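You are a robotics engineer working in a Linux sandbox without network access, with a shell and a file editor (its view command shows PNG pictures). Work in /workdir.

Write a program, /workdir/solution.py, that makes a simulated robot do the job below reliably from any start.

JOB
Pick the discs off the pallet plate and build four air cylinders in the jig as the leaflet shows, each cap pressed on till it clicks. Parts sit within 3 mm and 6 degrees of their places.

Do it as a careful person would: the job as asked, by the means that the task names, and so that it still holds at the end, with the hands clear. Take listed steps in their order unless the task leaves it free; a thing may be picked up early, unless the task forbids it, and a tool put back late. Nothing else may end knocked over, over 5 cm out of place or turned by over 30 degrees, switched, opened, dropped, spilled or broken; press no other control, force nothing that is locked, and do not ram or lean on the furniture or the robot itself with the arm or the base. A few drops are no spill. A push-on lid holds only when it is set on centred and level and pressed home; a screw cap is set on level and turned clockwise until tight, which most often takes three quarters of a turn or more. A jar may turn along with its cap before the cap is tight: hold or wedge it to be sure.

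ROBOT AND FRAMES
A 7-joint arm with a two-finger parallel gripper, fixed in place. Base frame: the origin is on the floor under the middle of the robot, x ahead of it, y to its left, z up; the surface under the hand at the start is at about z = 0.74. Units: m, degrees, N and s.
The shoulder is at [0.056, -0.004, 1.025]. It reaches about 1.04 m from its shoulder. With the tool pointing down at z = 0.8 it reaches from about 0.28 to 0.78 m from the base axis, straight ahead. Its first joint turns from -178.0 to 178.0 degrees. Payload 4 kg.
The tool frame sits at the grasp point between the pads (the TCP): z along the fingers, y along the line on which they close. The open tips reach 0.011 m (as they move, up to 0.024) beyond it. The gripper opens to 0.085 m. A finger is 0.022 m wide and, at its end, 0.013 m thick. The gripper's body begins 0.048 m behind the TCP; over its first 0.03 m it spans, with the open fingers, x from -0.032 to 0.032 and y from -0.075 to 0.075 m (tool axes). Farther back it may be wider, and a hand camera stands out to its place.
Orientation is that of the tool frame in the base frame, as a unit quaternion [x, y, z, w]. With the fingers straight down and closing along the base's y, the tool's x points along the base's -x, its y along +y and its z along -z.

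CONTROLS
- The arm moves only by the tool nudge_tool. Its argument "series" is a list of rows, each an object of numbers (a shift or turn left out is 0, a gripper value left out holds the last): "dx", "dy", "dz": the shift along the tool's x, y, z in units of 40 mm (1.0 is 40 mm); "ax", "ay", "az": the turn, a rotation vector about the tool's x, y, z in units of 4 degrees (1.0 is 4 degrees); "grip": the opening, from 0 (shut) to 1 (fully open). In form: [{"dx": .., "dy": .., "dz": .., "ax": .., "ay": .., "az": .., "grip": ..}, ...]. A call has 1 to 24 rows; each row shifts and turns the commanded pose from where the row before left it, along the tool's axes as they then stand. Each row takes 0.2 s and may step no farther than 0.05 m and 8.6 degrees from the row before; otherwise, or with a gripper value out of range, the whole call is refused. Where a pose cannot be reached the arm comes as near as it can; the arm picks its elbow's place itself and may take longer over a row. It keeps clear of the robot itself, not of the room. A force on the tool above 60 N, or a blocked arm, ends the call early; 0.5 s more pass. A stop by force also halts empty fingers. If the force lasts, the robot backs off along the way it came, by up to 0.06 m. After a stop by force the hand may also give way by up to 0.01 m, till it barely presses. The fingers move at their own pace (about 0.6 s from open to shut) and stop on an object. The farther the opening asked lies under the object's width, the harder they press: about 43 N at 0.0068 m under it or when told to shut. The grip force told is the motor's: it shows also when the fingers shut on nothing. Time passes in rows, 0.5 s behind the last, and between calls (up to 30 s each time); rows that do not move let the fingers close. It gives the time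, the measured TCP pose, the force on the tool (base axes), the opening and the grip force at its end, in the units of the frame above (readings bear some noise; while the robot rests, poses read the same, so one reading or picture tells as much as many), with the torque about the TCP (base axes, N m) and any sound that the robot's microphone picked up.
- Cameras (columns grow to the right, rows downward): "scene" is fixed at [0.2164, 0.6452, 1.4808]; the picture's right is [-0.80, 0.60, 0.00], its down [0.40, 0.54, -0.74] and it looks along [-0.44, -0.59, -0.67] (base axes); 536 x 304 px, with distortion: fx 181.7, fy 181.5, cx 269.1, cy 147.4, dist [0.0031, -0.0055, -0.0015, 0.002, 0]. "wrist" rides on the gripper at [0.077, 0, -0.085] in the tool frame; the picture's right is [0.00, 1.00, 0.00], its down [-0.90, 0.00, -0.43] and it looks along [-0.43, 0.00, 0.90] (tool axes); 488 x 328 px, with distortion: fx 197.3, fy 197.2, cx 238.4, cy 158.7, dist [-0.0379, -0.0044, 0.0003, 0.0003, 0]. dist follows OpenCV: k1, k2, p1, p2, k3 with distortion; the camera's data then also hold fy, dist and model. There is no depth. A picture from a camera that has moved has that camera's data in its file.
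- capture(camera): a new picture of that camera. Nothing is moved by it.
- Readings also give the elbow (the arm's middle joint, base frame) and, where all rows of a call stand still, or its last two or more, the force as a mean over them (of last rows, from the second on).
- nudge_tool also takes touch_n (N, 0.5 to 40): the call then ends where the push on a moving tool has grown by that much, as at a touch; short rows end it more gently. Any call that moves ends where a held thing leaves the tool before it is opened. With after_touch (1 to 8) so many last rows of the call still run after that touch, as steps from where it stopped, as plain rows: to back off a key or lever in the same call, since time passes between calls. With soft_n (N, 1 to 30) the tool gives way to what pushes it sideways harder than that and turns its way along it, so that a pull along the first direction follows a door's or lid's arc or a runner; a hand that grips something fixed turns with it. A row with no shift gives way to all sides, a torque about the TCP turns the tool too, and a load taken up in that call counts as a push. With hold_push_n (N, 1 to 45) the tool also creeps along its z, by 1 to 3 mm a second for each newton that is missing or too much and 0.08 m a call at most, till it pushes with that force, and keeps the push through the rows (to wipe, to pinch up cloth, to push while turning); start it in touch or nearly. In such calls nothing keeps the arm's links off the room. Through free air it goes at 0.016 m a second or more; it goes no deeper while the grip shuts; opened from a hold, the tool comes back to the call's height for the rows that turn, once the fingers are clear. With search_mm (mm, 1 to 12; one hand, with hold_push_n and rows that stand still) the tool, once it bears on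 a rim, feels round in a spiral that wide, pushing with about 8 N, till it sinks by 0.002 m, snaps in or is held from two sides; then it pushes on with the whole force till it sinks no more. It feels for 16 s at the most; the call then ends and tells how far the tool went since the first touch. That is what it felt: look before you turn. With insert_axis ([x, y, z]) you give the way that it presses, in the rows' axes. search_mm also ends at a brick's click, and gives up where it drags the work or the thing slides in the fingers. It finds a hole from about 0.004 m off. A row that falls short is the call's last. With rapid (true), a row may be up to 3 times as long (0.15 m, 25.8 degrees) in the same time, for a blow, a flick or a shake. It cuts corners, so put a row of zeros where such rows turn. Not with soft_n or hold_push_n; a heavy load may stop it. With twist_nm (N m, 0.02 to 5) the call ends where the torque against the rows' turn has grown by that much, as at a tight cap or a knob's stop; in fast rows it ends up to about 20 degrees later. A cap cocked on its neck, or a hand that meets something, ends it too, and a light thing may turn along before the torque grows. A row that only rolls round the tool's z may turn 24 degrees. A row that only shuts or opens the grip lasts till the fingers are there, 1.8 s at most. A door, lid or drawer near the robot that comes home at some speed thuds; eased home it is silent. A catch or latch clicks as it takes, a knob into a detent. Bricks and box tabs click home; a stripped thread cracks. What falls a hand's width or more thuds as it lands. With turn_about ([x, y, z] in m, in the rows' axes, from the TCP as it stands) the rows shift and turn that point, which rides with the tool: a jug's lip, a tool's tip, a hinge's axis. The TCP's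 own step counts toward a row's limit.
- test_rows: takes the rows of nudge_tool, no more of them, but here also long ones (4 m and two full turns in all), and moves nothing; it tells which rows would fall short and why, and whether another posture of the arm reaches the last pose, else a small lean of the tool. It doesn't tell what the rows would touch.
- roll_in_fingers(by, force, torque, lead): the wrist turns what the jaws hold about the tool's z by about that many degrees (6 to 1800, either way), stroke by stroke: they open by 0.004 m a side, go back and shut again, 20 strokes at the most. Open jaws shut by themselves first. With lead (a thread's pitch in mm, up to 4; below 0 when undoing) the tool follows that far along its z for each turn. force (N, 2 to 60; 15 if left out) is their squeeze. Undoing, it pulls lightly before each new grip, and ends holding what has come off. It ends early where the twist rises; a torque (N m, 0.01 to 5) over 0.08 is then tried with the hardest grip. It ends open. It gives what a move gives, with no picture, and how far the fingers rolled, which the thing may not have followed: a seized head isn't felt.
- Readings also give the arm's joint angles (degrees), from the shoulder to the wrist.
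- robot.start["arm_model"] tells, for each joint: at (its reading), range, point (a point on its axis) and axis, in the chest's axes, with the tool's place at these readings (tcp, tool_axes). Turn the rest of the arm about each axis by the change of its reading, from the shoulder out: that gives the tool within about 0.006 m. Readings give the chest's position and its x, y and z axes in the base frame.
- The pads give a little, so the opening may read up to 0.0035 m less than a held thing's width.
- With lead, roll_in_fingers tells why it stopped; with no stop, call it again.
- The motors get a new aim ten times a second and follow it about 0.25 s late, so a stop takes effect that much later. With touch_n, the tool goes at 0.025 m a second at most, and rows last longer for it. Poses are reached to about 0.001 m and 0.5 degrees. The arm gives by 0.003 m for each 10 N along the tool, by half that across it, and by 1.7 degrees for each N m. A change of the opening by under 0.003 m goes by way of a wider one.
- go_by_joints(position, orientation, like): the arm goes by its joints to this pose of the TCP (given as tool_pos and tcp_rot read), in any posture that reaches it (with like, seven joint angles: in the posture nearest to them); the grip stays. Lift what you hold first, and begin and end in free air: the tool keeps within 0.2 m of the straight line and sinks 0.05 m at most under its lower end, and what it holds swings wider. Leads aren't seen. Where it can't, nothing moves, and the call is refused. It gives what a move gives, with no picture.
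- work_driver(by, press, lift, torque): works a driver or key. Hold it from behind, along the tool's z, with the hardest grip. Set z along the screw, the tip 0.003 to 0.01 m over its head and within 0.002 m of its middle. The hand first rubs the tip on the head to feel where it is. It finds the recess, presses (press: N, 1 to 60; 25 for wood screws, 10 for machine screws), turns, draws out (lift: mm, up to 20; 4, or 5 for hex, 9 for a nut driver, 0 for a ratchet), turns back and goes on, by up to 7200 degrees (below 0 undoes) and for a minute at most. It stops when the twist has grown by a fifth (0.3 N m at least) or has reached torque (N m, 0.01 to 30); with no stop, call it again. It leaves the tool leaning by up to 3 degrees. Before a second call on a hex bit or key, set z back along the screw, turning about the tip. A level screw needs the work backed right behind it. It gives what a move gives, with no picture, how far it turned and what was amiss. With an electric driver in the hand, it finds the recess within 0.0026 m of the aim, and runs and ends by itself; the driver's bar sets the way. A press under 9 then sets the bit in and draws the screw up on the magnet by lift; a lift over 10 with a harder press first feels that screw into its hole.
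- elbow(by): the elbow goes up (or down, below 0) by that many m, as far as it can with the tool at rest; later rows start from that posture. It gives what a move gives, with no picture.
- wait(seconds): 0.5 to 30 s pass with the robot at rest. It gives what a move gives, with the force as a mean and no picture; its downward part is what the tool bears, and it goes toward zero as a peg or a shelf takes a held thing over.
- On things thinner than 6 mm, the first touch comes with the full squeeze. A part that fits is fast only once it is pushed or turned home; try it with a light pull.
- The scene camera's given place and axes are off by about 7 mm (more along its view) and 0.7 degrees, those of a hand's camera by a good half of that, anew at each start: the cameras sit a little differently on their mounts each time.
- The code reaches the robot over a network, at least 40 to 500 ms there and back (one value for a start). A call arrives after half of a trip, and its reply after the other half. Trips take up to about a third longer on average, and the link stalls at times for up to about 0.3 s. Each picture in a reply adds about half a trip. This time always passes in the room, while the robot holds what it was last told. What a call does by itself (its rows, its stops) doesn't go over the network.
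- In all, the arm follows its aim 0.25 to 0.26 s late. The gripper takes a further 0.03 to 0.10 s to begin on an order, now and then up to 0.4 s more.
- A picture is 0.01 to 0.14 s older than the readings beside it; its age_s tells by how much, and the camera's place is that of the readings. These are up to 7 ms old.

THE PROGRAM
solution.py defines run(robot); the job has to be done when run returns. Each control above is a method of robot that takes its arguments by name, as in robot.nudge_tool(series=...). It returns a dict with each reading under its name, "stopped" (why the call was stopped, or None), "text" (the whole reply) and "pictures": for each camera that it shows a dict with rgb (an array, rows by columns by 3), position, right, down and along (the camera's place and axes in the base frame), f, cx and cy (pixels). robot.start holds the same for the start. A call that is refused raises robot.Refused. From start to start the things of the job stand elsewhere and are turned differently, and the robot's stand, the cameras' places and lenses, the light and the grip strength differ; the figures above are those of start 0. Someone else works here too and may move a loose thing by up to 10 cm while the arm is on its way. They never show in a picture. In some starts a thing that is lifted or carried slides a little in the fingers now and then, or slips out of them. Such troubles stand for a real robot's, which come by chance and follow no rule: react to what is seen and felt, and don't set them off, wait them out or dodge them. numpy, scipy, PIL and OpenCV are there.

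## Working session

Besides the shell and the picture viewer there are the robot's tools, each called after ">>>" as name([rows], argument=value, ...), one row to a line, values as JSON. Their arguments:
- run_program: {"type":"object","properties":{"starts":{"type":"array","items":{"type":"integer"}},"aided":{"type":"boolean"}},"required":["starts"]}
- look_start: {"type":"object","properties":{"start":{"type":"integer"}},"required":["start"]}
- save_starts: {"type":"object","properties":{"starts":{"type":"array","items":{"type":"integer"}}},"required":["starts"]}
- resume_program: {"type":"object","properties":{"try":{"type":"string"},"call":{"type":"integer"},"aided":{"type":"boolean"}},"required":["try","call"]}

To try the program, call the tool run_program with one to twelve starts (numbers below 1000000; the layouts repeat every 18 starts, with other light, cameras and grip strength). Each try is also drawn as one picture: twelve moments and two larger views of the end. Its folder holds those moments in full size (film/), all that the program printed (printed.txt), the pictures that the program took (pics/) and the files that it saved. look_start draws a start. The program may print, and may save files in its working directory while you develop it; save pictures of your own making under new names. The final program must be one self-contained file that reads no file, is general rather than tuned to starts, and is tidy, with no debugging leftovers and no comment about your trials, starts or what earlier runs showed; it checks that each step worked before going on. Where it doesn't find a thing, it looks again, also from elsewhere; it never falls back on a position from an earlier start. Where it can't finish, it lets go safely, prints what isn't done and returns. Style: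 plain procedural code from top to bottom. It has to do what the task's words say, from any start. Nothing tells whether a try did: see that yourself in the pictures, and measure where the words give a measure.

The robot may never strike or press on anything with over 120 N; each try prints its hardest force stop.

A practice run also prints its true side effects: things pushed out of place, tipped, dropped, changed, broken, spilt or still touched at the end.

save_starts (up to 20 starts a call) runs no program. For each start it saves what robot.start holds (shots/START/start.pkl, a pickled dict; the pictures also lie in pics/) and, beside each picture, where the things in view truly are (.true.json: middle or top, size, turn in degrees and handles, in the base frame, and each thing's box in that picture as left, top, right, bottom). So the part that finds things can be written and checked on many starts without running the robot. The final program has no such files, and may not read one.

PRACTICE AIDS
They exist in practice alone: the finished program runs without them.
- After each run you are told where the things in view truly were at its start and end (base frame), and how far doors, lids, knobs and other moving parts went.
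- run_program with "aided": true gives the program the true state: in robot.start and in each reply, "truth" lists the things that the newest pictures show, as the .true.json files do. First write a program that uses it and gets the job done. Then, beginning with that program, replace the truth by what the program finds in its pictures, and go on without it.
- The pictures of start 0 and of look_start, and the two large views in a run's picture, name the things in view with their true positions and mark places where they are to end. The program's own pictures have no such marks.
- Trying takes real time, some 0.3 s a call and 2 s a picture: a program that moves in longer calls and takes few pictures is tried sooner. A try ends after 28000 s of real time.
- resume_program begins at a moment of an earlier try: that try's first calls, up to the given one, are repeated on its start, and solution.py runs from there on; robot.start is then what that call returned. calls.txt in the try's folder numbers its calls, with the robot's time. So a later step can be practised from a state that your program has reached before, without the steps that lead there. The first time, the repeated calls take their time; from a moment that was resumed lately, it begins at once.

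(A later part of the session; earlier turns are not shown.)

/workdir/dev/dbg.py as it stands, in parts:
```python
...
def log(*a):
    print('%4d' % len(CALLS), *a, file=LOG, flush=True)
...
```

```bash
cd /workdir; cat > lg.sh <<'E'
#!/bin/bash
# compact view of a run's log
grep -v -E "^ *[0-9]+ (picked|fit |FITTED)|stop: touch|  heard|\['heard: snap'\]" /workdir/runs/$1/log.txt | sed -E 's/silver/s/g; s/black/k/g; s/blue //g; s/piston/P/g; s/spring/S/g; s/short disc/D/g; s/disc/D/g; s/<run_path>.Trouble: //; s/, /,/g; s/ direct / d/; s/ roll 0//; s/ \([0-9.]+s\)//; s/ T0 / /g' | cut -c1-${2:-200}
E
chmod +x lg.sh; ./lg.sh 017_start48 | grep -v -E "find [23]views.*" ; ./lg.sh 017_start22 | grep -v -E "find [23]views.*"
```

```text
  25 calibrate True [-0.6,1.7,0.7,-0.5,-0.6,-4.5] [599.2,19.4] -0.08 [32.    0.08]
  38     elbow 0 -> [-24.0,43.0,-18.0,87.0,-21.0,59.0,112.0]
  45     elbow 0 -> [16.0,55.0,22.0,50.0,-18.0,77.0,-89.0]
  55     elbow 0 -> [-2.0,52.0,20.0,69.0,17.0,55.0,-86.0]
  62 find 17views 26s: red D [10,187,59] L0.65 | red D [10,314,59] L0.61 | k D [72,187,57] L0.61 | s D [72,314,59] L0.35 | cap [167,-78,4] L0.51 | cap [-79,-271,4] L0.50 | cap [184,-396,4] L0.49 | cap
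  63     elbow [-55.0,72.0,-50.0,47.0,24.0,35.0,35.0] -> [-44.0,65.0,-10.0,48.0,-34.0,37.0,64.0]
  70 grasp red D [10,188,59] L0.52 err[0.1,0.2,0.5] -> cost 0.0 d1 bite 11.0 open 54 yaw 135 lean 0
  89 grasp k D [71,188,57] L0.46 err[-0.6,0.3,0.0] -> cost 0.3 d1 bite 11.0 open 54 yaw 29 lean 0
 107 grasp s D [72,313,59] L0.27 err[0.3,-0.4,0.5] -> cost 2.3 d1 bite 7.0 open 54 yaw 14 lean 0
 125 grasp red D [10,313,59] L0.52 err[0.2,-0.8,0.5] -> cost 0.3 d1 bite 11.0 open 54 yaw -82 lean 0
 130     elbow [46.0,59.0,37.0,56.0,-33.0,74.0,-96.0] -> [39.0,56.0,21.0,55.0,-19.0,71.0,-104.0]
 147    tests []
 147 check L0.50 err[0.4,-0.6,0.5] | L0.53 err[-0.1,-0.2,0.0] | L0.26 err[0.3,-0.2,-0.5] T2 | L0.54 err[-0.3,-0.2,0.5] T0
 161 grasp k P [299,-280,16] L0.42/0.77 err[0.3,0.5,0.5] -> cost 5.6 d0 bite 6.2 open 24 yaw 14 lean 50
 162     elbow [-63.0,85.0,-56.0,49.0,-6.0,46.0,91.0] -> [-52.0,75.0,-16.0,50.0,-56.0,56.0,113.0]
 176 set down k P [-60,-440,15] L0.42/0.77
 183     elbow 0 -> [-31.0,57.0,22.0,59.0,-21.0,67.0,-68.0]
 187 grasp k P [-61,-440,16] L0.35/0.68 err[-0.3,0.2,0.5] -> cost 0.1 d1 bite 8.0 open 24 yaw -150 lean 0
 209 grasp s P [14,-244,24] L0.37/0.60 err[0.2,0.2,0.5] -> cost 0.0 d1 bite 8.0 open 24 yaw 90 lean 0
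 222 SEARCH BENCH
 231     elbow 0 -> [-29.0,31.0,-17.0,99.0,11.0,51.0,112.0]
 247     elbow 0 -> [36.0,51.0,2.0,60.0,14.0,68.0,-85.0]
 266     elbow 0 -> [-55.0,64.0,-18.0,51.0,-28.0,39.0,69.0]
 270 find 15views 16s: cap [-80,-271,4] L0.50 | cap [-59,-192,6] T8 L0.50 | cap [185,-396,4] L0.48 | cap [166,-77,4] L0.48 | s S [140,80,6] L0.47/0.88 | s S [71,-185,14] L0.44/0.81 | k P [-5,-131,16] 
 280    tests [(3,'P',0.09,'k'),(4,'P',0.18,'red')]
 280 check L0.52 err[0.1,-0.2,0.5] | L0.52 err[0.4,-0.1,0.0] | L0.29 err[0.3,0.2,-0.5] T2 | L0.55 err[-0.3,0.2,0.5] T0
 281     elbow [28.0,50.0,50.0,84.0,-41.0,65.0,-76.0] -> [4.0,42.0,5.0,83.0,-4.0,55.0,-103.0]
 291 grasp s P [-54,-342,21] T29 L0.22/0.58 err[0.4,-0.0,0.6] T33 -> cost 4.3 d0 bite 10.9 open 24 yaw 0 lean 9
 303 set down s P [-120,-359,15] L0.22/0.58
 310     elbow 0 -> [4.0,39.0,-13.0,97.0,11.0,45.0,98.0]
 315     elbow 0 -> [15.0,36.0,18.0,106.0,-39.0,42.0,-76.0]
 335 grasp s P [-120,-358,16] L0.37/0.56 err[-0.7,-0.0,0.5] -> cost 0.1 d1 bite 8.0 open 24 yaw -150 lean 0
 336     elbow [-24.0,45.0,37.0,96.0,-53.0,52.0,-78.0] -> [-32.0,42.0,25.0,96.0,-44.0,46.0,-84.0]
 358 grasp k P [-5,-130,16] L0.35/0.76 err[-0.2,0.1,0.5] -> cost 0.0 d1 bite 8.0 open 24 yaw 97 lean 0
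 380    tests []
 380 check L0.50 err[0.5,-0.2,0.5] | L0.51 err[0.5,-0.4,0.0] | L0.24 err[0.8,-0.3,0.5] | L0.54 err[0.2,0.0,0.5] T0
 393 grasp s S [141,79,6] L0.40/0.81 err[-0.3,-0.5,0.5] -> cost 1.3 d1 bite 7.5 open 29 yaw -119 lean 0
 415 grasp s S [71,-185,14] L0.39/0.82 err[0.0,0.4,0.5] -> cost 1.5 d1 bite 7.0 open 29 yaw -7 lean 0
 439 grasp s S [111,-58,6] L0.40/0.86 err[0.7,-0.9,0.5] -> cost 0.6 d1 bite 7.5 open 29 yaw -29 lean 0
 463 grasp s S [128,-140,8] T90 L0.28/0.84 err[-0.7,-0.5,0.5] T90 -> cost 7.7 d0 bite 4.6 open 29 yaw 87 lean -29
 476 set down s S [-122,-358,5] L0.28/0.84
 477     elbow [-95.0,82.0,-62.0,76.0,10.0,60.0,102.0] -> [-75.0,66.0,-13.0,77.0,-43.0,71.0,138.0]
 484     elbow 0 -> [-29.0,45.0,16.0,87.0,-15.0,50.0,-55.0]
 488 grasp s S [-122,-358,6] L0.37/0.81 err[0.1,0.1,0.5] -> cost 0.0 d1 bite 7.5 open 29 yaw -45 lean 0
 497     stop: stopped in row 3: the held thing left the tool; the commanded pose is now the measured one [572.2,-144.5,834.3] [0.5,2.0,-0.2] 7.6
 497 TROUBLE stopped in row 3: the held thing left the tool; the commanded pose is now the measured one [572.2,-144.5,834.3] 7.6 [-15.0,42.0,1.0,85.0,-2.0,52.0,-28.0]
 520 grasp s S [-38,-193,16] T29 L0.35/0.80 err[0.0,-0.1,-0.5] T32 -> cost 4.6 d0 bite 8.3 open 29 yaw -3 lean -9
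 533 set down s S [-120,-359,5] L0.35/0.80
 543 grasp s S [-121,-360,6] L0.38/0.79 err[-0.8,-0.7,0.5] -> cost 0.2 d1 bite 7.5 open 29 yaw -7 lean 0
 565    tests []
 565 check L0.50 err[0.3,-0.3,0.5] | L0.51 err[-0.2,-0.1,0.0] | L0.25 err[0.1,-0.9,0.5] | L0.56 err[0.2,0.1,0.5] T0
 575 grasp cap [-79,-271,4] L0.44 err[0.1,-0.3,0.0] -> cost 0.0 d1 bite 6.5 open 54 yaw -14 lean 0
 593 PRESSED True
 603 grasp cap [185,-396,4] L0.43 err[-0.2,-0.6,0.0] -> cost 7.0 d0 bite 4.5 open 54 yaw -29 lean 29
 604     elbow [-73.0,78.0,-60.0,68.0,27.0,33.0,54.0] -> [-54.0,63.0,-10.0,69.0,-53.0,40.0,105.0]
 612     stop: stopped in row 4: the held thing left the tool; the commanded pose is now the measured one [657.0,-398.9,785.4] [-1.0,-0.5,-0.1] 32.3
 612 TROUBLE stopped in row 4: the held thing left the tool; the commanded pose is now the measured one [657.0,-398.9,785.4] 32.3 [-24.0,55.0,20.0,81.0,-50.0,22.0,44.0]
 613     stop: stopped in row 1: the held thing left the tool; the commanded pose is now the measured one [657.0,-398.5,785.2] [0.1,0.4,1.0] 32.3
 621     elbow 0 -> [-34.0,56.0,20.0,55.0,-32.0,66.0,-108.0]
 626     elbow [14.0,64.0,41.0,72.0,12.0,46.0,-93.0] -> [-1.0,59.0,9.0,72.0,47.0,56.0,-115.0]
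 637 grasp cap [167,-78,4] L0.41 err[-0.3,-0.5,0.0] -> cost 4.3 d1 bite 6.5 open 54 yaw -150 lean 0
 638     elbow [-13.0,69.0,-46.0,49.0,60.0,73.0,94.0] -> [-6.0,64.0,-20.0,50.0,34.0,65.0,103.0]
 658 PRESSED True
 668 grasp cap [-60,-194,6] T6 L0.47 err[-0.3,-0.3,-0.3] T8 -> cost 1.7 d1 bite 6.0 open 54 yaw -4 lean 6 roll 1
 686 PRESSED True
 693     elbow 0 -> [-53.0,58.0,-7.0,71.0,-33.0,42.0,88.0]
 697 grasp cap [83,-417,4] L0.44 err[0.5,0.8,0.0] -> cost 6.1 d0 bite 5.0 open 54 yaw -22 lean 20
 708 set down cap [-59,-439,4] L0.44
 715     elbow 0 -> [-36.0,58.0,12.0,58.0,-11.0,65.0,-88.0]
 720 grasp cap [-59,-438,4] L0.45 err[0.1,-0.3,0.0] -> cost 0.0 d1 bite 6.5 open 54 yaw 67 lean 0
 738 PRESSED True
 742     elbow 0 -> [-10.0,45.0,-22.0,83.0,18.0,56.0,89.0]
 749    tests []
 749 check L0.50 err[-0.7,-0.3,0.5] | L0.51 err[-0.2,-1.1,0.0] | L0.25 err[0.1,-0.9,0.5] | L0.56 err[-1.8,1.1,0.5] T0
 751 END cpu 175 time 1412.8 wall 1480 {'go_by_joints': (8,1),'nudge_tool': (983,475),'wait': (122,126),'capture': (153,126),'elbow': (41,23)}
  25 calibrate True [2.0,0.6,3.0,0.2,-3.5,-2.8] [499.6,19.6] -0.75 [33.    0.09]
  37     elbow 0 -> [-26.0,33.0,-14.0,106.0,-28.0,52.0,123.0]
  44     elbow 0 -> [25.0,42.0,27.0,79.0,-20.0,64.0,-84.0]
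  60 find 17views 29s: red D [9,187,59] L0.67 | k D [72,187,57] L0.61 | red D [10,314,59] L0.61 | s D [72,314,59] L0.35 | cap [154,-90,4] L0.48 | cap [208,-285,4] L0.47 | cap [76,-256,12] L0.47 | cap 
  67 grasp red D [10,188,59] L0.54 err[0.3,0.2,0.5] -> cost 0.0 d1 bite 11.0 open 54 yaw 135 lean 0
  86 grasp k D [72,187,57] L0.39 err[0.2,-0.0,0.0] -> cost 0.0 d1 bite 11.0 open 54 yaw -29 lean 0
 104 grasp s D [72,312,59] L0.25 err[0.5,-1.1,0.5] -> cost 0.0 d1 bite 11.0 open 54 yaw 127 lean 0
 123 grasp red D [10,313,59] L0.49 err[0.5,0.1,0.5] -> cost 0.0 d1 bite 11.0 open 54 yaw -14 lean 0
 144    tests []
 144 check L0.53 err[0.1,-0.5,0.5] | L0.52 err[0.0,0.1,-1.0] T2 | L0.23 err[0.4,0.3,0.5] | L0.55 err[0.5,-0.2,-0.5] T2
 154 grasp k P [-162,-163,16] L0.39/0.71 err[0.0,0.3,0.5] -> cost 0.8 d1 bite 8.0 open 24 yaw 90 lean 0
 160 TROUBLE the fingers did not close on the part [337.4,-143.4,787.4] 24.1 [-42.0,31.0,-18.0,130.0,24.0,22.0,93.0]
 173 grasp k P [159,-23,16] L0.34/0.66 err[-0.6,-0.0,0.5] -> cost 0.2 d1 bite 8.0 open 24 yaw -59 lean 0
 196 grasp s P [146,-283,24] L0.34/0.57 err[-0.1,-0.3,0.5] -> cost 0.2 d1 bite 8.0 open 24 yaw -139 lean 0
 218 grasp s P [-16,-381,20] T25 L0.23/0.36 err[0.5,0.6,0.2] T26 -> cost 1.0 d1 bite 8.0 open 24 yaw -86 lean -25
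 244     elbow 0 -> [-41.0,16.0,-22.0,126.0,9.0,40.0,103.0]
 261 grasp k P [-147,-93,16] L0.41/0.72 err[0.4,0.0,0.5] -> cost 0.9 d1 bite 8.0 open 24 yaw 59 lean 0
 278     elbow 0 -> [-9.0,34.0,-18.0,104.0,14.0,44.0,104.0]
 285    tests []
 285 check L0.52 err[-0.1,-0.7,0.5] | L0.50 err[0.3,-0.6,0.0] | L0.23 err[-0.1,-0.4,0.5] | L0.52 err[0.3,-0.3,0.5] T0
 286     elbow [31.0,38.0,44.0,106.0,-34.0,50.0,-75.0] -> [11.0,32.0,14.0,106.0,-11.0,44.0,-96.0]
 296 grasp s S [10,-172,14] L0.41/0.81 err[-0.3,1.0,0.5] -> cost 0.0 d1 bite 7.5 open 29 yaw -14 lean 0
 318     elbow 0 -> [-20.0,47.0,-17.0,85.0,16.0,51.0,104.0]
 323 grasp s S [85,-111,6] L0.36/0.85 err[-0.1,0.9,0.5] -> cost 0.1 d1 bite 7.5 open 29 yaw -97 lean 0
 337     elbow [24.0,34.0,39.0,114.0,-30.0,43.0,-72.0] -> [8.0,30.0,15.0,113.0,-12.0,38.0,-91.0]
 348 grasp s S [223,-230,6] L0.43/0.80 err[0.3,0.5,0.5] -> cost 1.9 d1 bite 7.0 open 29 yaw -135 lean 0
 371 grasp s S [-40,-277,14] L0.36/0.78 err[0.5,-0.3,0.5] -> cost 0.0 d1 bite 7.5 open 29 yaw -14 lean 0
 387     elbow 0 -> [-8.0,34.0,-17.0,104.0,13.0,44.0,105.0]
 394    tests []
 394 check L0.52 err[-0.2,-0.8,0.5] | L0.49 err[0.3,-0.3,0.0] | L0.24 err[-0.0,-0.6,0.5] | L0.52 err[0.0,-0.3,0.5] T0
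 395     elbow [32.0,38.0,46.0,106.0,-36.0,51.0,-74.0] -> [14.0,32.0,18.0,106.0,-14.0,44.0,-94.0]
 407 grasp cap [153,-89,4] L0.41 err[-0.2,-0.5,0.0] -> cost 0.1 d1 bite 6.5 open 54 yaw 105 lean 0
 419     elbow [-17.0,35.0,-36.0,110.0,29.0,44.0,69.0] -> [-2.0,31.0,-15.0,110.0,12.0,40.0,85.0]
 426 PRESSED True
 436 grasp cap [207,-285,4] L0.39 err[-0.5,-0.3,0.0] -> cost 1.7 d1 bite 6.5 open 54 yaw -45 lean 0
 454 PRESSED True
 465 grasp cap [76,-256,12] L0.45 err[0.0,-0.3,0.0] -> cost 0.8 d1 bite 6.5 open 54 yaw 0 lean 0
 485 PRESSED True
 497 grasp cap [-98,2,15] T48 L0.36 err[-0.4,-0.4,-0.1] T50 -> cost 8.8 d0 bite 6.1 open 54 yaw 14 lean -3 roll 16
 511 set down cap [-121,-299,4] L0.36
 518     elbow 0 -> [-23.0,36.0,25.0,111.0,-24.0,38.0,-72.0]
 522 grasp cap [-119,-300,4] L0.42 err[-0.1,0.1,0.0] -> cost 0.1 d1 bite 6.5 open 54 yaw -75 lean 0
 540 PRESSED True
 550    tests []
 550 check L0.52 err[-0.2,-0.8,0.5] | L0.49 err[-0.7,-0.3,0.0] | L0.24 err[-0.0,-0.6,0.5] | L0.52 err[-1.0,-0.3,0.5] T0
 552 END cpu 121 time 930.1 wall 1058 {'go_by_joints': (9,1),'nudge_tool': (727,366),'wait': (86,87),'capture': (99,87),'elbow': (17,11)}
```

```bash
cd /workdir && ls && ls dev && wc -l dev/p?.py dev/dbg.py && cat mk.sh lg.sh && cat dev/p1.py dev/p2.py
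```

```text
dev
lg.sh
mk.sh
pics
runs
shots
solution.py
start0
v
base.py
base2.py
cache.pkl
collect1.py
collect2.py
dbg.py
exp1.py
lay.py
off.py
p1.py
p2.py
p3.py
p4.py
p5.py
p6.py
p7.py
sheet.py
t1.py
t10.py
t11.py
t12.py
t13.py
t14.py
t15.py
t16.py
t17.py
t18.py
t19.py
t2.py
t20.py
t21.py
t22.py
t23.py
t3.py
t4.py
t5.py
t6.py
t7.py
t8.py
t9.py
vis0.py
  171 dev/p1.py
  211 dev/p2.py
  177 dev/p3.py
  181 dev/p4.py
  185 dev/p5.py
  210 dev/p6.py
  170 dev/p7.py
   83 dev/dbg.py
 1388 total
#!/bin/bash
cd /workdir; cat dev/p1.py dev/p2.py dev/p3.py dev/p4.py dev/p5.py dev/p6.py dev/p7.py ${1:-dev/dbg.py} > solution.py; python3 -m pyflakes solution.py 2>/dev/null | head; python3 -c "import ast;ast.parse(open('solution.py').read())"
#!/bin/bash
# compact view of a run's log
grep -v -E "^ *[0-9]+ (picked|fit |FITTED)|stop: touch|  heard|\['heard: snap'\]" /workdir/runs/$1/log.txt | sed -E 's/silver/s/g; s/black/k/g; s/blue //g; s/piston/P/g; s/spring/S/g; s/short disc/D/g; s/disc/D/g; s/<run_path>.Trouble: //; s/, /,/g; s/ direct / d/; s/ roll 0//; s/ \([0-9.]+s\)//; s/ T0 / /g' | cut -c1-${2:-200}
"""Build four air cylinders in the jig: discs, then pistons, then springs, then caps."""
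from contextlib import suppress

import cv2
import numpy as np
from scipy.optimize import least_squares
from scipy.spatial.transform import Rotation

TABLE = 0.74
UP = np.array([0.0, 0.0, 1.0])
SHOULDER = np.array([0.06, 0.0, 1.025])
UPPER_ARM, FOREARM, HAND = 0.421, 0.314, 0.31
FULL_OPENING = 0.085
HOME = np.array([0.48, -0.05, 1.05])
HOME_JOINTS = [0, 15, 0, 85, 0, 80, -90]

arm = {}
world = {}
rng = np.random.default_rng(0)


class Trouble(Exception):
    """A step went otherwise than planned."""


# ---------------------------------------------------------------- geometry

def unit(v):
    return v / np.maximum(np.linalg.norm(v, axis=-1, keepdims=True), 1e-12)


def dot(a, b):
    return np.einsum('...i,...i->...', a, b)


def wrap(degrees):
    return (degrees + 180) % 360 - 180


def angle_between(a, b):
    return np.degrees(np.arccos(np.clip(dot(a, b), -1, 1)))


def grid(*values):
    """All combinations of the values, one per row."""
    return np.stack(np.meshgrid(*values, indexing='ij'), -1).reshape(-1, len(values)).astype(float)


def placed(points, poses):
    """Points of a fixture in the base frame, for poses (x, y, yaw)."""
    x, y, yaw = np.asarray(poses, float).T[..., None]
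    u, v, z = np.asarray(points, float).T
    c, s = np.cos(np.radians(yaw)), np.sin(np.radians(yaw))
    return np.stack([x + c * u - s * v, y + s * u + c * v, z + 0 * x], -1)


def tool_rotation(yaw, lean=0.0):
    """Fingers down and closing level, the camera toward yaw; a positive lean lifts the camera."""
    yaw, lean = np.radians(np.broadcast_arrays(yaw, lean))
    x = np.stack([np.cos(yaw) * np.cos(lean), np.sin(yaw) * np.cos(lean), np.sin(lean)], -1)
    y = np.stack([np.sin(yaw), -np.cos(yaw), 0 * yaw], -1)
    return np.stack([x, y, np.cross(x, y)], -1)


def tip_depth(opening):
    """How far the fingertips reach beyond the TCP."""
    return np.sqrt(0.057 ** 2 - (opening / 2 - 0.006) ** 2) - 0.0327


def strain(pos, rot):
    """How awkward a pose is for the arm: 0 when easy, 1 and more when out of its range."""
    along = rot[..., 2]
    wrist = pos - HAND * along - SHOULDER
    span = np.linalg.norm(wrist, axis=-1)
    outward = unit(wrist * [1, 1, 0])
    corner = (span ** 2 + FOREARM ** 2 - UPPER_ARM ** 2) / (2 * span * FOREARM)
    slope = np.arcsin(wrist[..., 2] / span) - np.arccos(np.clip(corner, -1, 1))
    forearm = outward * np.cos(slope)[..., None] + UP * np.sin(slope)[..., None]
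    hinge = np.cross(UP, outward)
    droop = 90 - angle_between(along, np.cross(hinge, forearm))
    bend, roll = angle_between(forearm, along), angle_between(hinge, -rot[..., 1])
    return np.max([0 * span, (span - 0.64) / 0.08, (0.30 - span) / 0.052, (bend - 95) / 15,
                   (roll - 115) / 45, (30 - droop) / 25], 0)


def path(pos0, rot0, pos1, rot1, step=0.04):
    """Poses along a straight line; the tool turns the way round that the last joint allows."""
    flip = Rotation.from_rotvec([np.pi, 0, 0])
    ends = []
    for pos, rot in ((pos0, rot0), (pos1, rot1)):
        swing = unit(np.cross(-UP, rot[:, 2])) * angle_between(-UP, rot[:, 2])
        side = Rotation.from_rotvec(-swing, degrees=True).apply(rot[:, 0])
        bearing = np.degrees(np.arctan2(pos[1], pos[0] - SHOULDER[0]))
        yaw = bearing + wrap(np.degrees(np.arctan2(side[1], side[0])) - bearing)
        ends.append(np.r_[pos, swing, yaw])
    change = ends[1] - ends[0]
    turn = np.linalg.norm(change[3:6]) + abs(change[6])
    count = int(np.ceil(max(np.linalg.norm(change[:3]) / step, turn / 8.2, 1)))
    poses = np.linspace(ends[0], ends[1], count + 1)
    rots = (Rotation.from_rotvec(poses[:, 3:6], degrees=True)
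            * Rotation.from_rotvec(poses[:, 6:] * UP, degrees=True) * flip)
    return poses[:, :3], rots.as_matrix()


# ---------------------------------------------------------------- arm and gripper

def note(reply):
    arm['pos'] = np.array(reply['tool_pos'], float)
    arm['rot'] = Rotation.from_quat(reply['tcp_rot']).as_matrix()
    arm['opening'] = reply['grip_width']
    arm['squeeze'] = reply['grip_force']
    arm['joints'] = np.array(reply['joint angles'])
    arm['heard'] += [line for line in reply['text'].split('\n') if line.startswith('heard')]
    return reply


def move(robot, pos, rot=None, step=0.04, touch=None):
    """Go straight to a pose; with touch (N), stop at a contact and return whether there was one."""
    start, pos = arm['aim'], np.array(pos, float)
    rot = arm['aim_rot'] if rot is None else rot
    points, rots = path(start, arm['aim_rot'], pos, rot, step)
    shifts = np.einsum('nji,nj->ni', rots[:-1], np.diff(points, axis=0)) / 0.04
    turns = Rotation.from_matrix(rots[:-1].transpose(0, 2, 1) @ rots[1:]).as_rotvec(degrees=True) / 4
    rows = [dict(zip(('dx', 'dy', 'dz', 'ax', 'ay', 'az'), row)) for row in np.c_[shifts, turns].tolist()]
    options = {'touch_n': touch} if touch else {}
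    for first in range(0, len(rows), 24):
        stopped = note(robot.nudge_tool(series=rows[first:first + 24], **options))['stopped']
        if stopped:
            break
    if stopped and touch and 'as much as was asked' in stopped:
        way = unit(pos - start)
        arm['aim'], arm['aim_rot'] = start + way * dot(arm['pos'] - start, way), rot
        return True
    if stopped or np.linalg.norm(arm['pos'] - pos) > 0.008 or np.abs(arm['rot'] - rot).max() > 0.06:
        arm['aim'], arm['aim_rot'] = arm['pos'], arm['rot']
        raise Trouble(stopped or 'the arm fell short of its aim')
    arm['aim'], arm['aim_rot'] = pos + 0.15 * (arm['pos'] - pos), rot
    return False


def grip(robot, opening):
    note(robot.nudge_tool(series=[{'grip': float(np.clip(opening / FULL_OPENING, 0, 1))}]))


def go_home(robot):
    """Go by the joints to a high pose with the elbow up, which also fixes the commanded pose."""
    rot = tool_rotation(-90)
    note(robot.go_by_joints(position=HOME.tolist(), like=HOME_JOINTS,
                            orientation=Rotation.from_matrix(rot).as_quat().tolist()))
    arm['aim'], arm['aim_rot'] = HOME, rot


# ---------------------------------------------------------------- hand camera

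def camera_axes(picture):
    return Rotation.from_matrix(np.column_stack([picture[k] for k in ('right', 'down', 'along')])).as_matrix()


def set_up_camera(start):
    """Take the camera's nominal mount from the start's readings."""
    picture = start['pictures']['wrist']
    axes = camera_axes(picture)
    arm['mount_pos'] = axes.T @ (picture['position'] - arm['pos'])
    arm['mount_rot'] = arm['rot'].T @ axes
    arm['mount_error'] = np.zeros(6)


def capture(robot):
    note(robot.wait(seconds=0.5))
    picture = robot.capture(camera='wrist')['pictures']['wrist']
    return {**make_view(picture, arm['pos'], arm['opening']), 'stand': (arm['aim'], arm['aim_rot'])}


MAT_COLOUR = np.array([-0.23, 0.0, -0.16], np.float32)


def ramp(value, low, high):
    return np.clip((value - low) / (high - low), 0, 1)


def colour_cast(tone):
    """How far the green mat's colour in a picture is from its plain colour."""
    red, green, blue = tone.transpose(2, 0, 1)
    mat = (2 * green - red - blue > 0.24) & (np.abs(red - blue) < 0.3) & (green > 4.2)
    return np.median((tone - green[..., None])[mat], 0) - MAT_COLOUR if mat.sum() > 2000 else 0


def make_view(picture, pos, opening):
    """A picture with its camera's data, its colour classes and the part that the fingers leave free."""
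    axes = camera_axes(picture)
    tone = np.log(cv2.GaussianBlur(picture['rgb'].astype(np.float32), (0, 0), 0.6) + 12)
    if 'cast' not in arm:
        arm['cast'] = colour_cast(tone)
    tone -= arm['cast']
    view = {'axes': axes, 'pos': pos + axes @ arm['mount_pos'], 'tone': tone, 'rgb': picture['rgb'],
            'source': (picture, pos, opening), 'lens': np.r_[[picture[k] for k in ('f', 'fy', 'cx', 'cy')], picture['dist']].tolist()}
    red, green, blue = tone.transpose(2, 0, 1)
    view['green'] = ramp(green - red, 0.1, 0.17) * ramp(green - blue, 0.03, 0.1)
    view['cream'] = ramp(green - blue, 0.06, 0.11) * ramp(np.abs(green - red), 0.15, 0.08) * ramp(green, 4.5, 4.9)
    if 'tray' in world:
        view['cream'] *= covered(view, [placed(slab(*TRAY, 0.01), world['tray'])])
    view['pale'] = ramp(green - red, 0.17, 0.1) * ramp(red, 4.5, 4.9)
    view['yellow'] = ramp(np.minimum(red, green) - blue, 0.35, 0.7)
    view['blue'] = ramp(blue - red, 0.15, 0.45)
    view['red'] = ramp(red - green, 0.2, 0.5)
    view['black'] = ramp(tone.max(2), 4.6, 4.2)
    view['shade'] = np.exp(tone) / 255
    slopes = [cv2.Sobel(view['shade'], -1, *order, scale=1 / 8) for order in ((1, 0), (0, 1))]
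    view['edge'] = np.tanh(np.sqrt(np.square(slopes).sum((0, 3))) / 0.08)
    view['grey'] = 1 - np.max([view[name] for name in ('green', 'cream', 'blue', 'red')], 0)
    corners = np.sqrt(np.abs(cv2.cornerMinEigenVal(green.copy(), 5)))
    view['odd'] = np.maximum(view['grey'] * ramp(picture['rgb'].max(2), 252, 240), ramp(corners, 0.02, 0.06)).astype(np.float32)
    if 'tray' in world:
        labels = covered(view, [placed(slab(*label, TRAY[4]), world['tray']) for label in TRAY_LABELS]) > 0
        plain = green[view['cream'] > 0.5]
        dark = np.log(255 * cv2.GaussianBlur(view['shade'][..., 1], (0, 0), 1.5)) - (np.median(plain) if len(plain) else 5.5)
        view['odd'][labels] = ramp(dark, -0.25, -0.55)[labels]
    view['plain'] = np.zeros_like(red)
    free = np.ones(red.shape, np.uint8)
    for block in hand_blocks(opening)[:4] + [[(-0.02, 0.02), (-0.075, 0.075), (-0.08, -0.048)]]:
        corners = project(view, pos + grid(*block) @ arm['mount_rot'] @ axes.T)
        cv2.fillConvexPoly(free, cv2.convexHull(np.clip(corners, -3000, 3000).astype(np.int32)), 0)
    view['free'] = cv2.erode(free, np.ones((9, 9)), borderValue=0).astype(np.float32)
    return view


def hand_blocks(opening):
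    """The hand as boxes in tool axes: two pads, two links, body, camera and wrist."""
    side, tip = opening / 2, tip_depth(opening)
    blocks = [[(-0.011, 0.011), (sign * side, sign * (side + 0.013)), (tip - 0.04, tip)] for sign in (-1, 1)]
    blocks += [[(-0.019, 0.019), (sign * (side + 0.002), sign * (side + 0.028)), (-0.06, tip - 0.04)]
               for sign in (-1, 1)]
    return blocks + [[(-0.035, 0.035), (-0.075, 0.075), (-0.08, -0.052)],
                     [(0.03, 0.1), (-0.05, 0.05), (-0.13, -0.075)],
                     [(-0.048, 0.048), (-0.048, 0.048), (-0.35, -0.08)]]


def eye(view):
    """The camera's place and axes, with the error of its mount taken out."""
    error = arm['mount_error']
    return view['pos'] + view['axes'] @ error[:3], view['axes'] @ Rotation.from_rotvec(error[3:]).as_matrix()


def project(view, points):
    pos, axes = eye(view)
    fx, fy, cx, cy, k1, k2, p1, p2, k3 = view['lens']
    local = (points - pos.astype(points.dtype)) @ axes.astype(points.dtype)
    depth = np.maximum(local[..., 2], 1e-4)
    x, y = local[..., 0] / depth, local[..., 1] / depth
    r = np.minimum(x * x + y * y, 3.0)
    gain = 1 + r * (k1 + r * (k2 + r * k3))
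    return np.stack([fx * (x * gain + 2 * p1 * x * y + p2 * (r + 2 * x * x)) + cx,
                     fy * (y * gain + 2 * p2 * x * y + p1 * (r + 2 * y * y)) + cy], -1)


def sample(image, pixels):
    """The image's values at a table of pixel places; 0 outside of it."""
    return cv2.remap(image, np.clip(pixels, -9, 9999).astype(np.float32), None, cv2.INTER_LINEAR)


def covered(view, solids):
    """The part of a view that convex solids, given by their points, cover."""
    mask = np.zeros(view['tone'].shape[:2], np.float32)
    size = np.array(mask.shape[::-1])
    for points in solids:
        pixels = project(view, points)
        pixels = pixels[(np.abs(pixels - size / 2) < 0.7 * size).all(1)]
        if len(pixels) > 2:
            cv2.fillConvexPoly(mask, cv2.convexHull(np.rint(pixels).astype(np.int32)), 1)
    return cv2.dilate(mask, np.ones((3, 3)))


def level_grid(centre, half, cell):
    """A level square of points."""
    steps = np.arange(-round(half / cell), round(half / cell) + 1) * cell
    return centre + grid(steps, steps, [0]).reshape(len(steps), len(steps), 3)


def evolve(score, seeds, spread, rounds=14, size=200):
    """Improve the best seeds by ever smaller random changes; gives the best one and its score."""
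    seeds = np.array(seeds, float)
    values = np.concatenate([score(seeds[k:k + 1000]) for k in range(0, len(seeds), 1000)])
    for k in range(rounds):
        best = np.argsort(-values)[:size // 8]
        base, plus, minus = seeds[best[rng.integers(len(best), size=(3, size))]]
        trials = base + 0.5 * (plus - minus) + rng.normal(size=base.shape) * spread * 0.75 ** k
        seeds, values = np.vstack([seeds[best], trials]), np.r_[values[best], score(trials)]
    return seeds[values.argmax()], values.max()


# ---------------------------------------------------------------- fixtures

def outline(x0, x1, y0, y1, z, offsets):
    """Points round a level rectangle, so far outside of its edges."""
    along = np.linspace(0.12, 0.88, 5)
    return np.vstack([np.vstack([grid([x0 - d, x1 + d], y0 + (y1 - y0) * along, [z]),
                                 grid(x0 + (x1 - x0) * along, [y0 - d, y1 + d], [z])]) for d in offsets])


def find_fixture(views, marks, region):
    """The pose (x, y, yaw) at which the marks (points, colour, wanted or not) fit best, and how well."""
    def score(poses):
        total = 0
        for points, colour, sign in marks:
            votes, seen = 0, 0
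            for view in views:
                pixels = project(view, placed(points, poses))
                free = sample(view['free'], pixels)
                votes, seen = votes + free * (2 * sample(view[colour], pixels) - 1), seen + free
            total = total + sign * (votes / (seen + 0.2)).mean(1)
        return total / len(marks)
    return evolve(score, rng.uniform(*region, (int(np.clip(np.prod(np.ptp(region, axis=0)[:2]) * 15000, 500, 8000)), 3)), [0.01, 0.01, 4], 16)


def track_mark(view, reference, point):
    """The pixel at which a view shows what the reference shows at a point of the jig, or None."""
    cell, reach = 0.00025, 12
    patches = []
    for source, half in ((view, 0.005 + reach * cell), (reference, 0.005)):
        pixels = project(source, level_grid(point, half, cell))
        if sample(source['free'], pixels).mean() < 0.9:
            return None
        red, _, blue = sample(source['tone'], pixels).transpose(2, 0, 1)
        patches.append(red - blue if point[2] < JIG_TOP - 0.003 else red.copy())
    match = cv2.matchTemplate(*patches, cv2.TM_CCOEFF_NORMED)
    peak = np.array(np.unravel_index(match.argmax(), match.shape))
    if match.max() < 0.65 or np.abs(peak - reach).max() == reach:
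        return None
    lines = match[peak[0] - 1:peak[0] + 2, peak[1]], match[peak[0], peak[1] - 1:peak[1] + 2]
    fine = [(c - a) / (4 * b - 2 * a - 2 * c) for a, b, c in lines]
    return project(view, point + np.r_[peak + fine - reach, 0] * cell)


def adjust_mount(sightings, marks):
    """Fit the camera's mount and the marks' places to sightings (view, mark's number, pixel)."""
    def misfit(x):
        arm['mount_error'], points = x[:6], x[6:].reshape(-1, 3)
        return np.concatenate([project(view, points[k]) - pixel for view, k, pixel in sightings]
                              + [x[:3] / 0.02, x[3:6] / 0.03, (points - JIG_MARKS)[:, 2] / 0.002])

    fit = least_squares(misfit, np.r_[arm['mount_error'], marks.ravel()], loss='soft_l1', f_scale=0.3, x_scale='jac')
    arm['mount_error'] = fit.x[:6]
    return fit.x[6:].reshape(-1, 3), np.median(np.abs(fit.fun[:2 * len(sightings)]))


def calibrate(views):
    """Find the error of the camera's mount at which all views agree on the jig; tells whether they do."""
    for reach in (0.02, 0.008):
        near = world['jig'] + np.outer([-1, 1], [reach, reach, 3])
        poses = [find_fixture([view], JIG_LOOK, near)[0] for view in views]
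        sightings = [(view, k, pixel) for view, pose in zip(views, poses)
                     for k, pixel in enumerate(project(view, placed(JIG_MARKS, pose)))]
        marks, _ = adjust_mount(sightings, placed(JIG_MARKS, world['jig']))
        world['jig'] = find_fixture(views, JIG_LOOK, near)[0]
    for _ in range(2):
        sightings = []
        for k, mark in enumerate(marks):
            tracks = [[(view, k, track_mark(view, reference, mark)) for view in views] for reference in views]
            sightings += max(([s for s in track if s[2] is not None] for track in tracks), key=len)
        if len(sightings) < 3 * len(marks):
            return False
        marks, misfit = adjust_mount(sightings, marks)
    arm['dbg'] = marks, len(sightings), misfit
    return misfit < 0.25


JIG_TOP, POCKET_RADIUS = 0.762, 0.022
POCKETS = np.array([(-0.038, 0.038, JIG_TOP), (-0.038, -0.038, JIG_TOP), (0.038, 0.038, JIG_TOP), (0.038, -0.038, JIG_TOP)])
JIG_MARKS = np.vstack([POCKETS + [-0.028, 0.027, 0], grid([-0.085], [-0.0595, 0.0595], [0.7565])])
STRIPE = (-0.09, -0.08, -0.0595, 0.0595, 0.7565)
JIG_BASE = (-0.0905, 0.08, -0.0875, 0.0875, 0.756)
RING = np.array([(np.cos(a), np.sin(a), 0) for a in np.radians(np.arange(0, 360, 15))])
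JIG_LOOK = [(outline(*STRIPE, [-0.0007, -0.0015, -0.004]), 'yellow', 1), (outline(*STRIPE, [0.0007, 0.0015, 0.004]), 'yellow', -1),
            (outline(*JIG_BASE, [-0.005, -0.02, -0.04]), 'green', -1), (outline(*JIG_BASE, [0.012, 0.03]), 'green', 1),
            (np.vstack([pocket + POCKET_RADIUS * RING for pocket in POCKETS]), 'edge', 1)]
TRAY = (-0.1, 0.1, -0.11, 0.11, 0.748)
TRAY_LOOK = [(outline(*TRAY, [-0.001, -0.003, -0.008, -0.03, -0.06]), 'cream', 1),
             (outline(*TRAY, [-0.001, -0.002]), 'green', -1), (outline(*TRAY, [0.001, 0.002, 0.008, 0.025]), 'green', 1)]
PALLET = (-0.0575, 0.0575, -0.0925, 0.0925, 0.789)
PALLET_LOOK = [(outline(*PALLET, [-0.002, -0.008, -0.03]), 'green', -1), (outline(*PALLET, [0.002, 0.008, 0.03]), 'green', 1),
               (outline(*PALLET, [-0.005]), 'cream', -1),
               (np.vstack([(-0.031, y, 0.805) + 0.012 * RING[::2] for y in (-0.063, 0.063)]), 'red', 1)]
```

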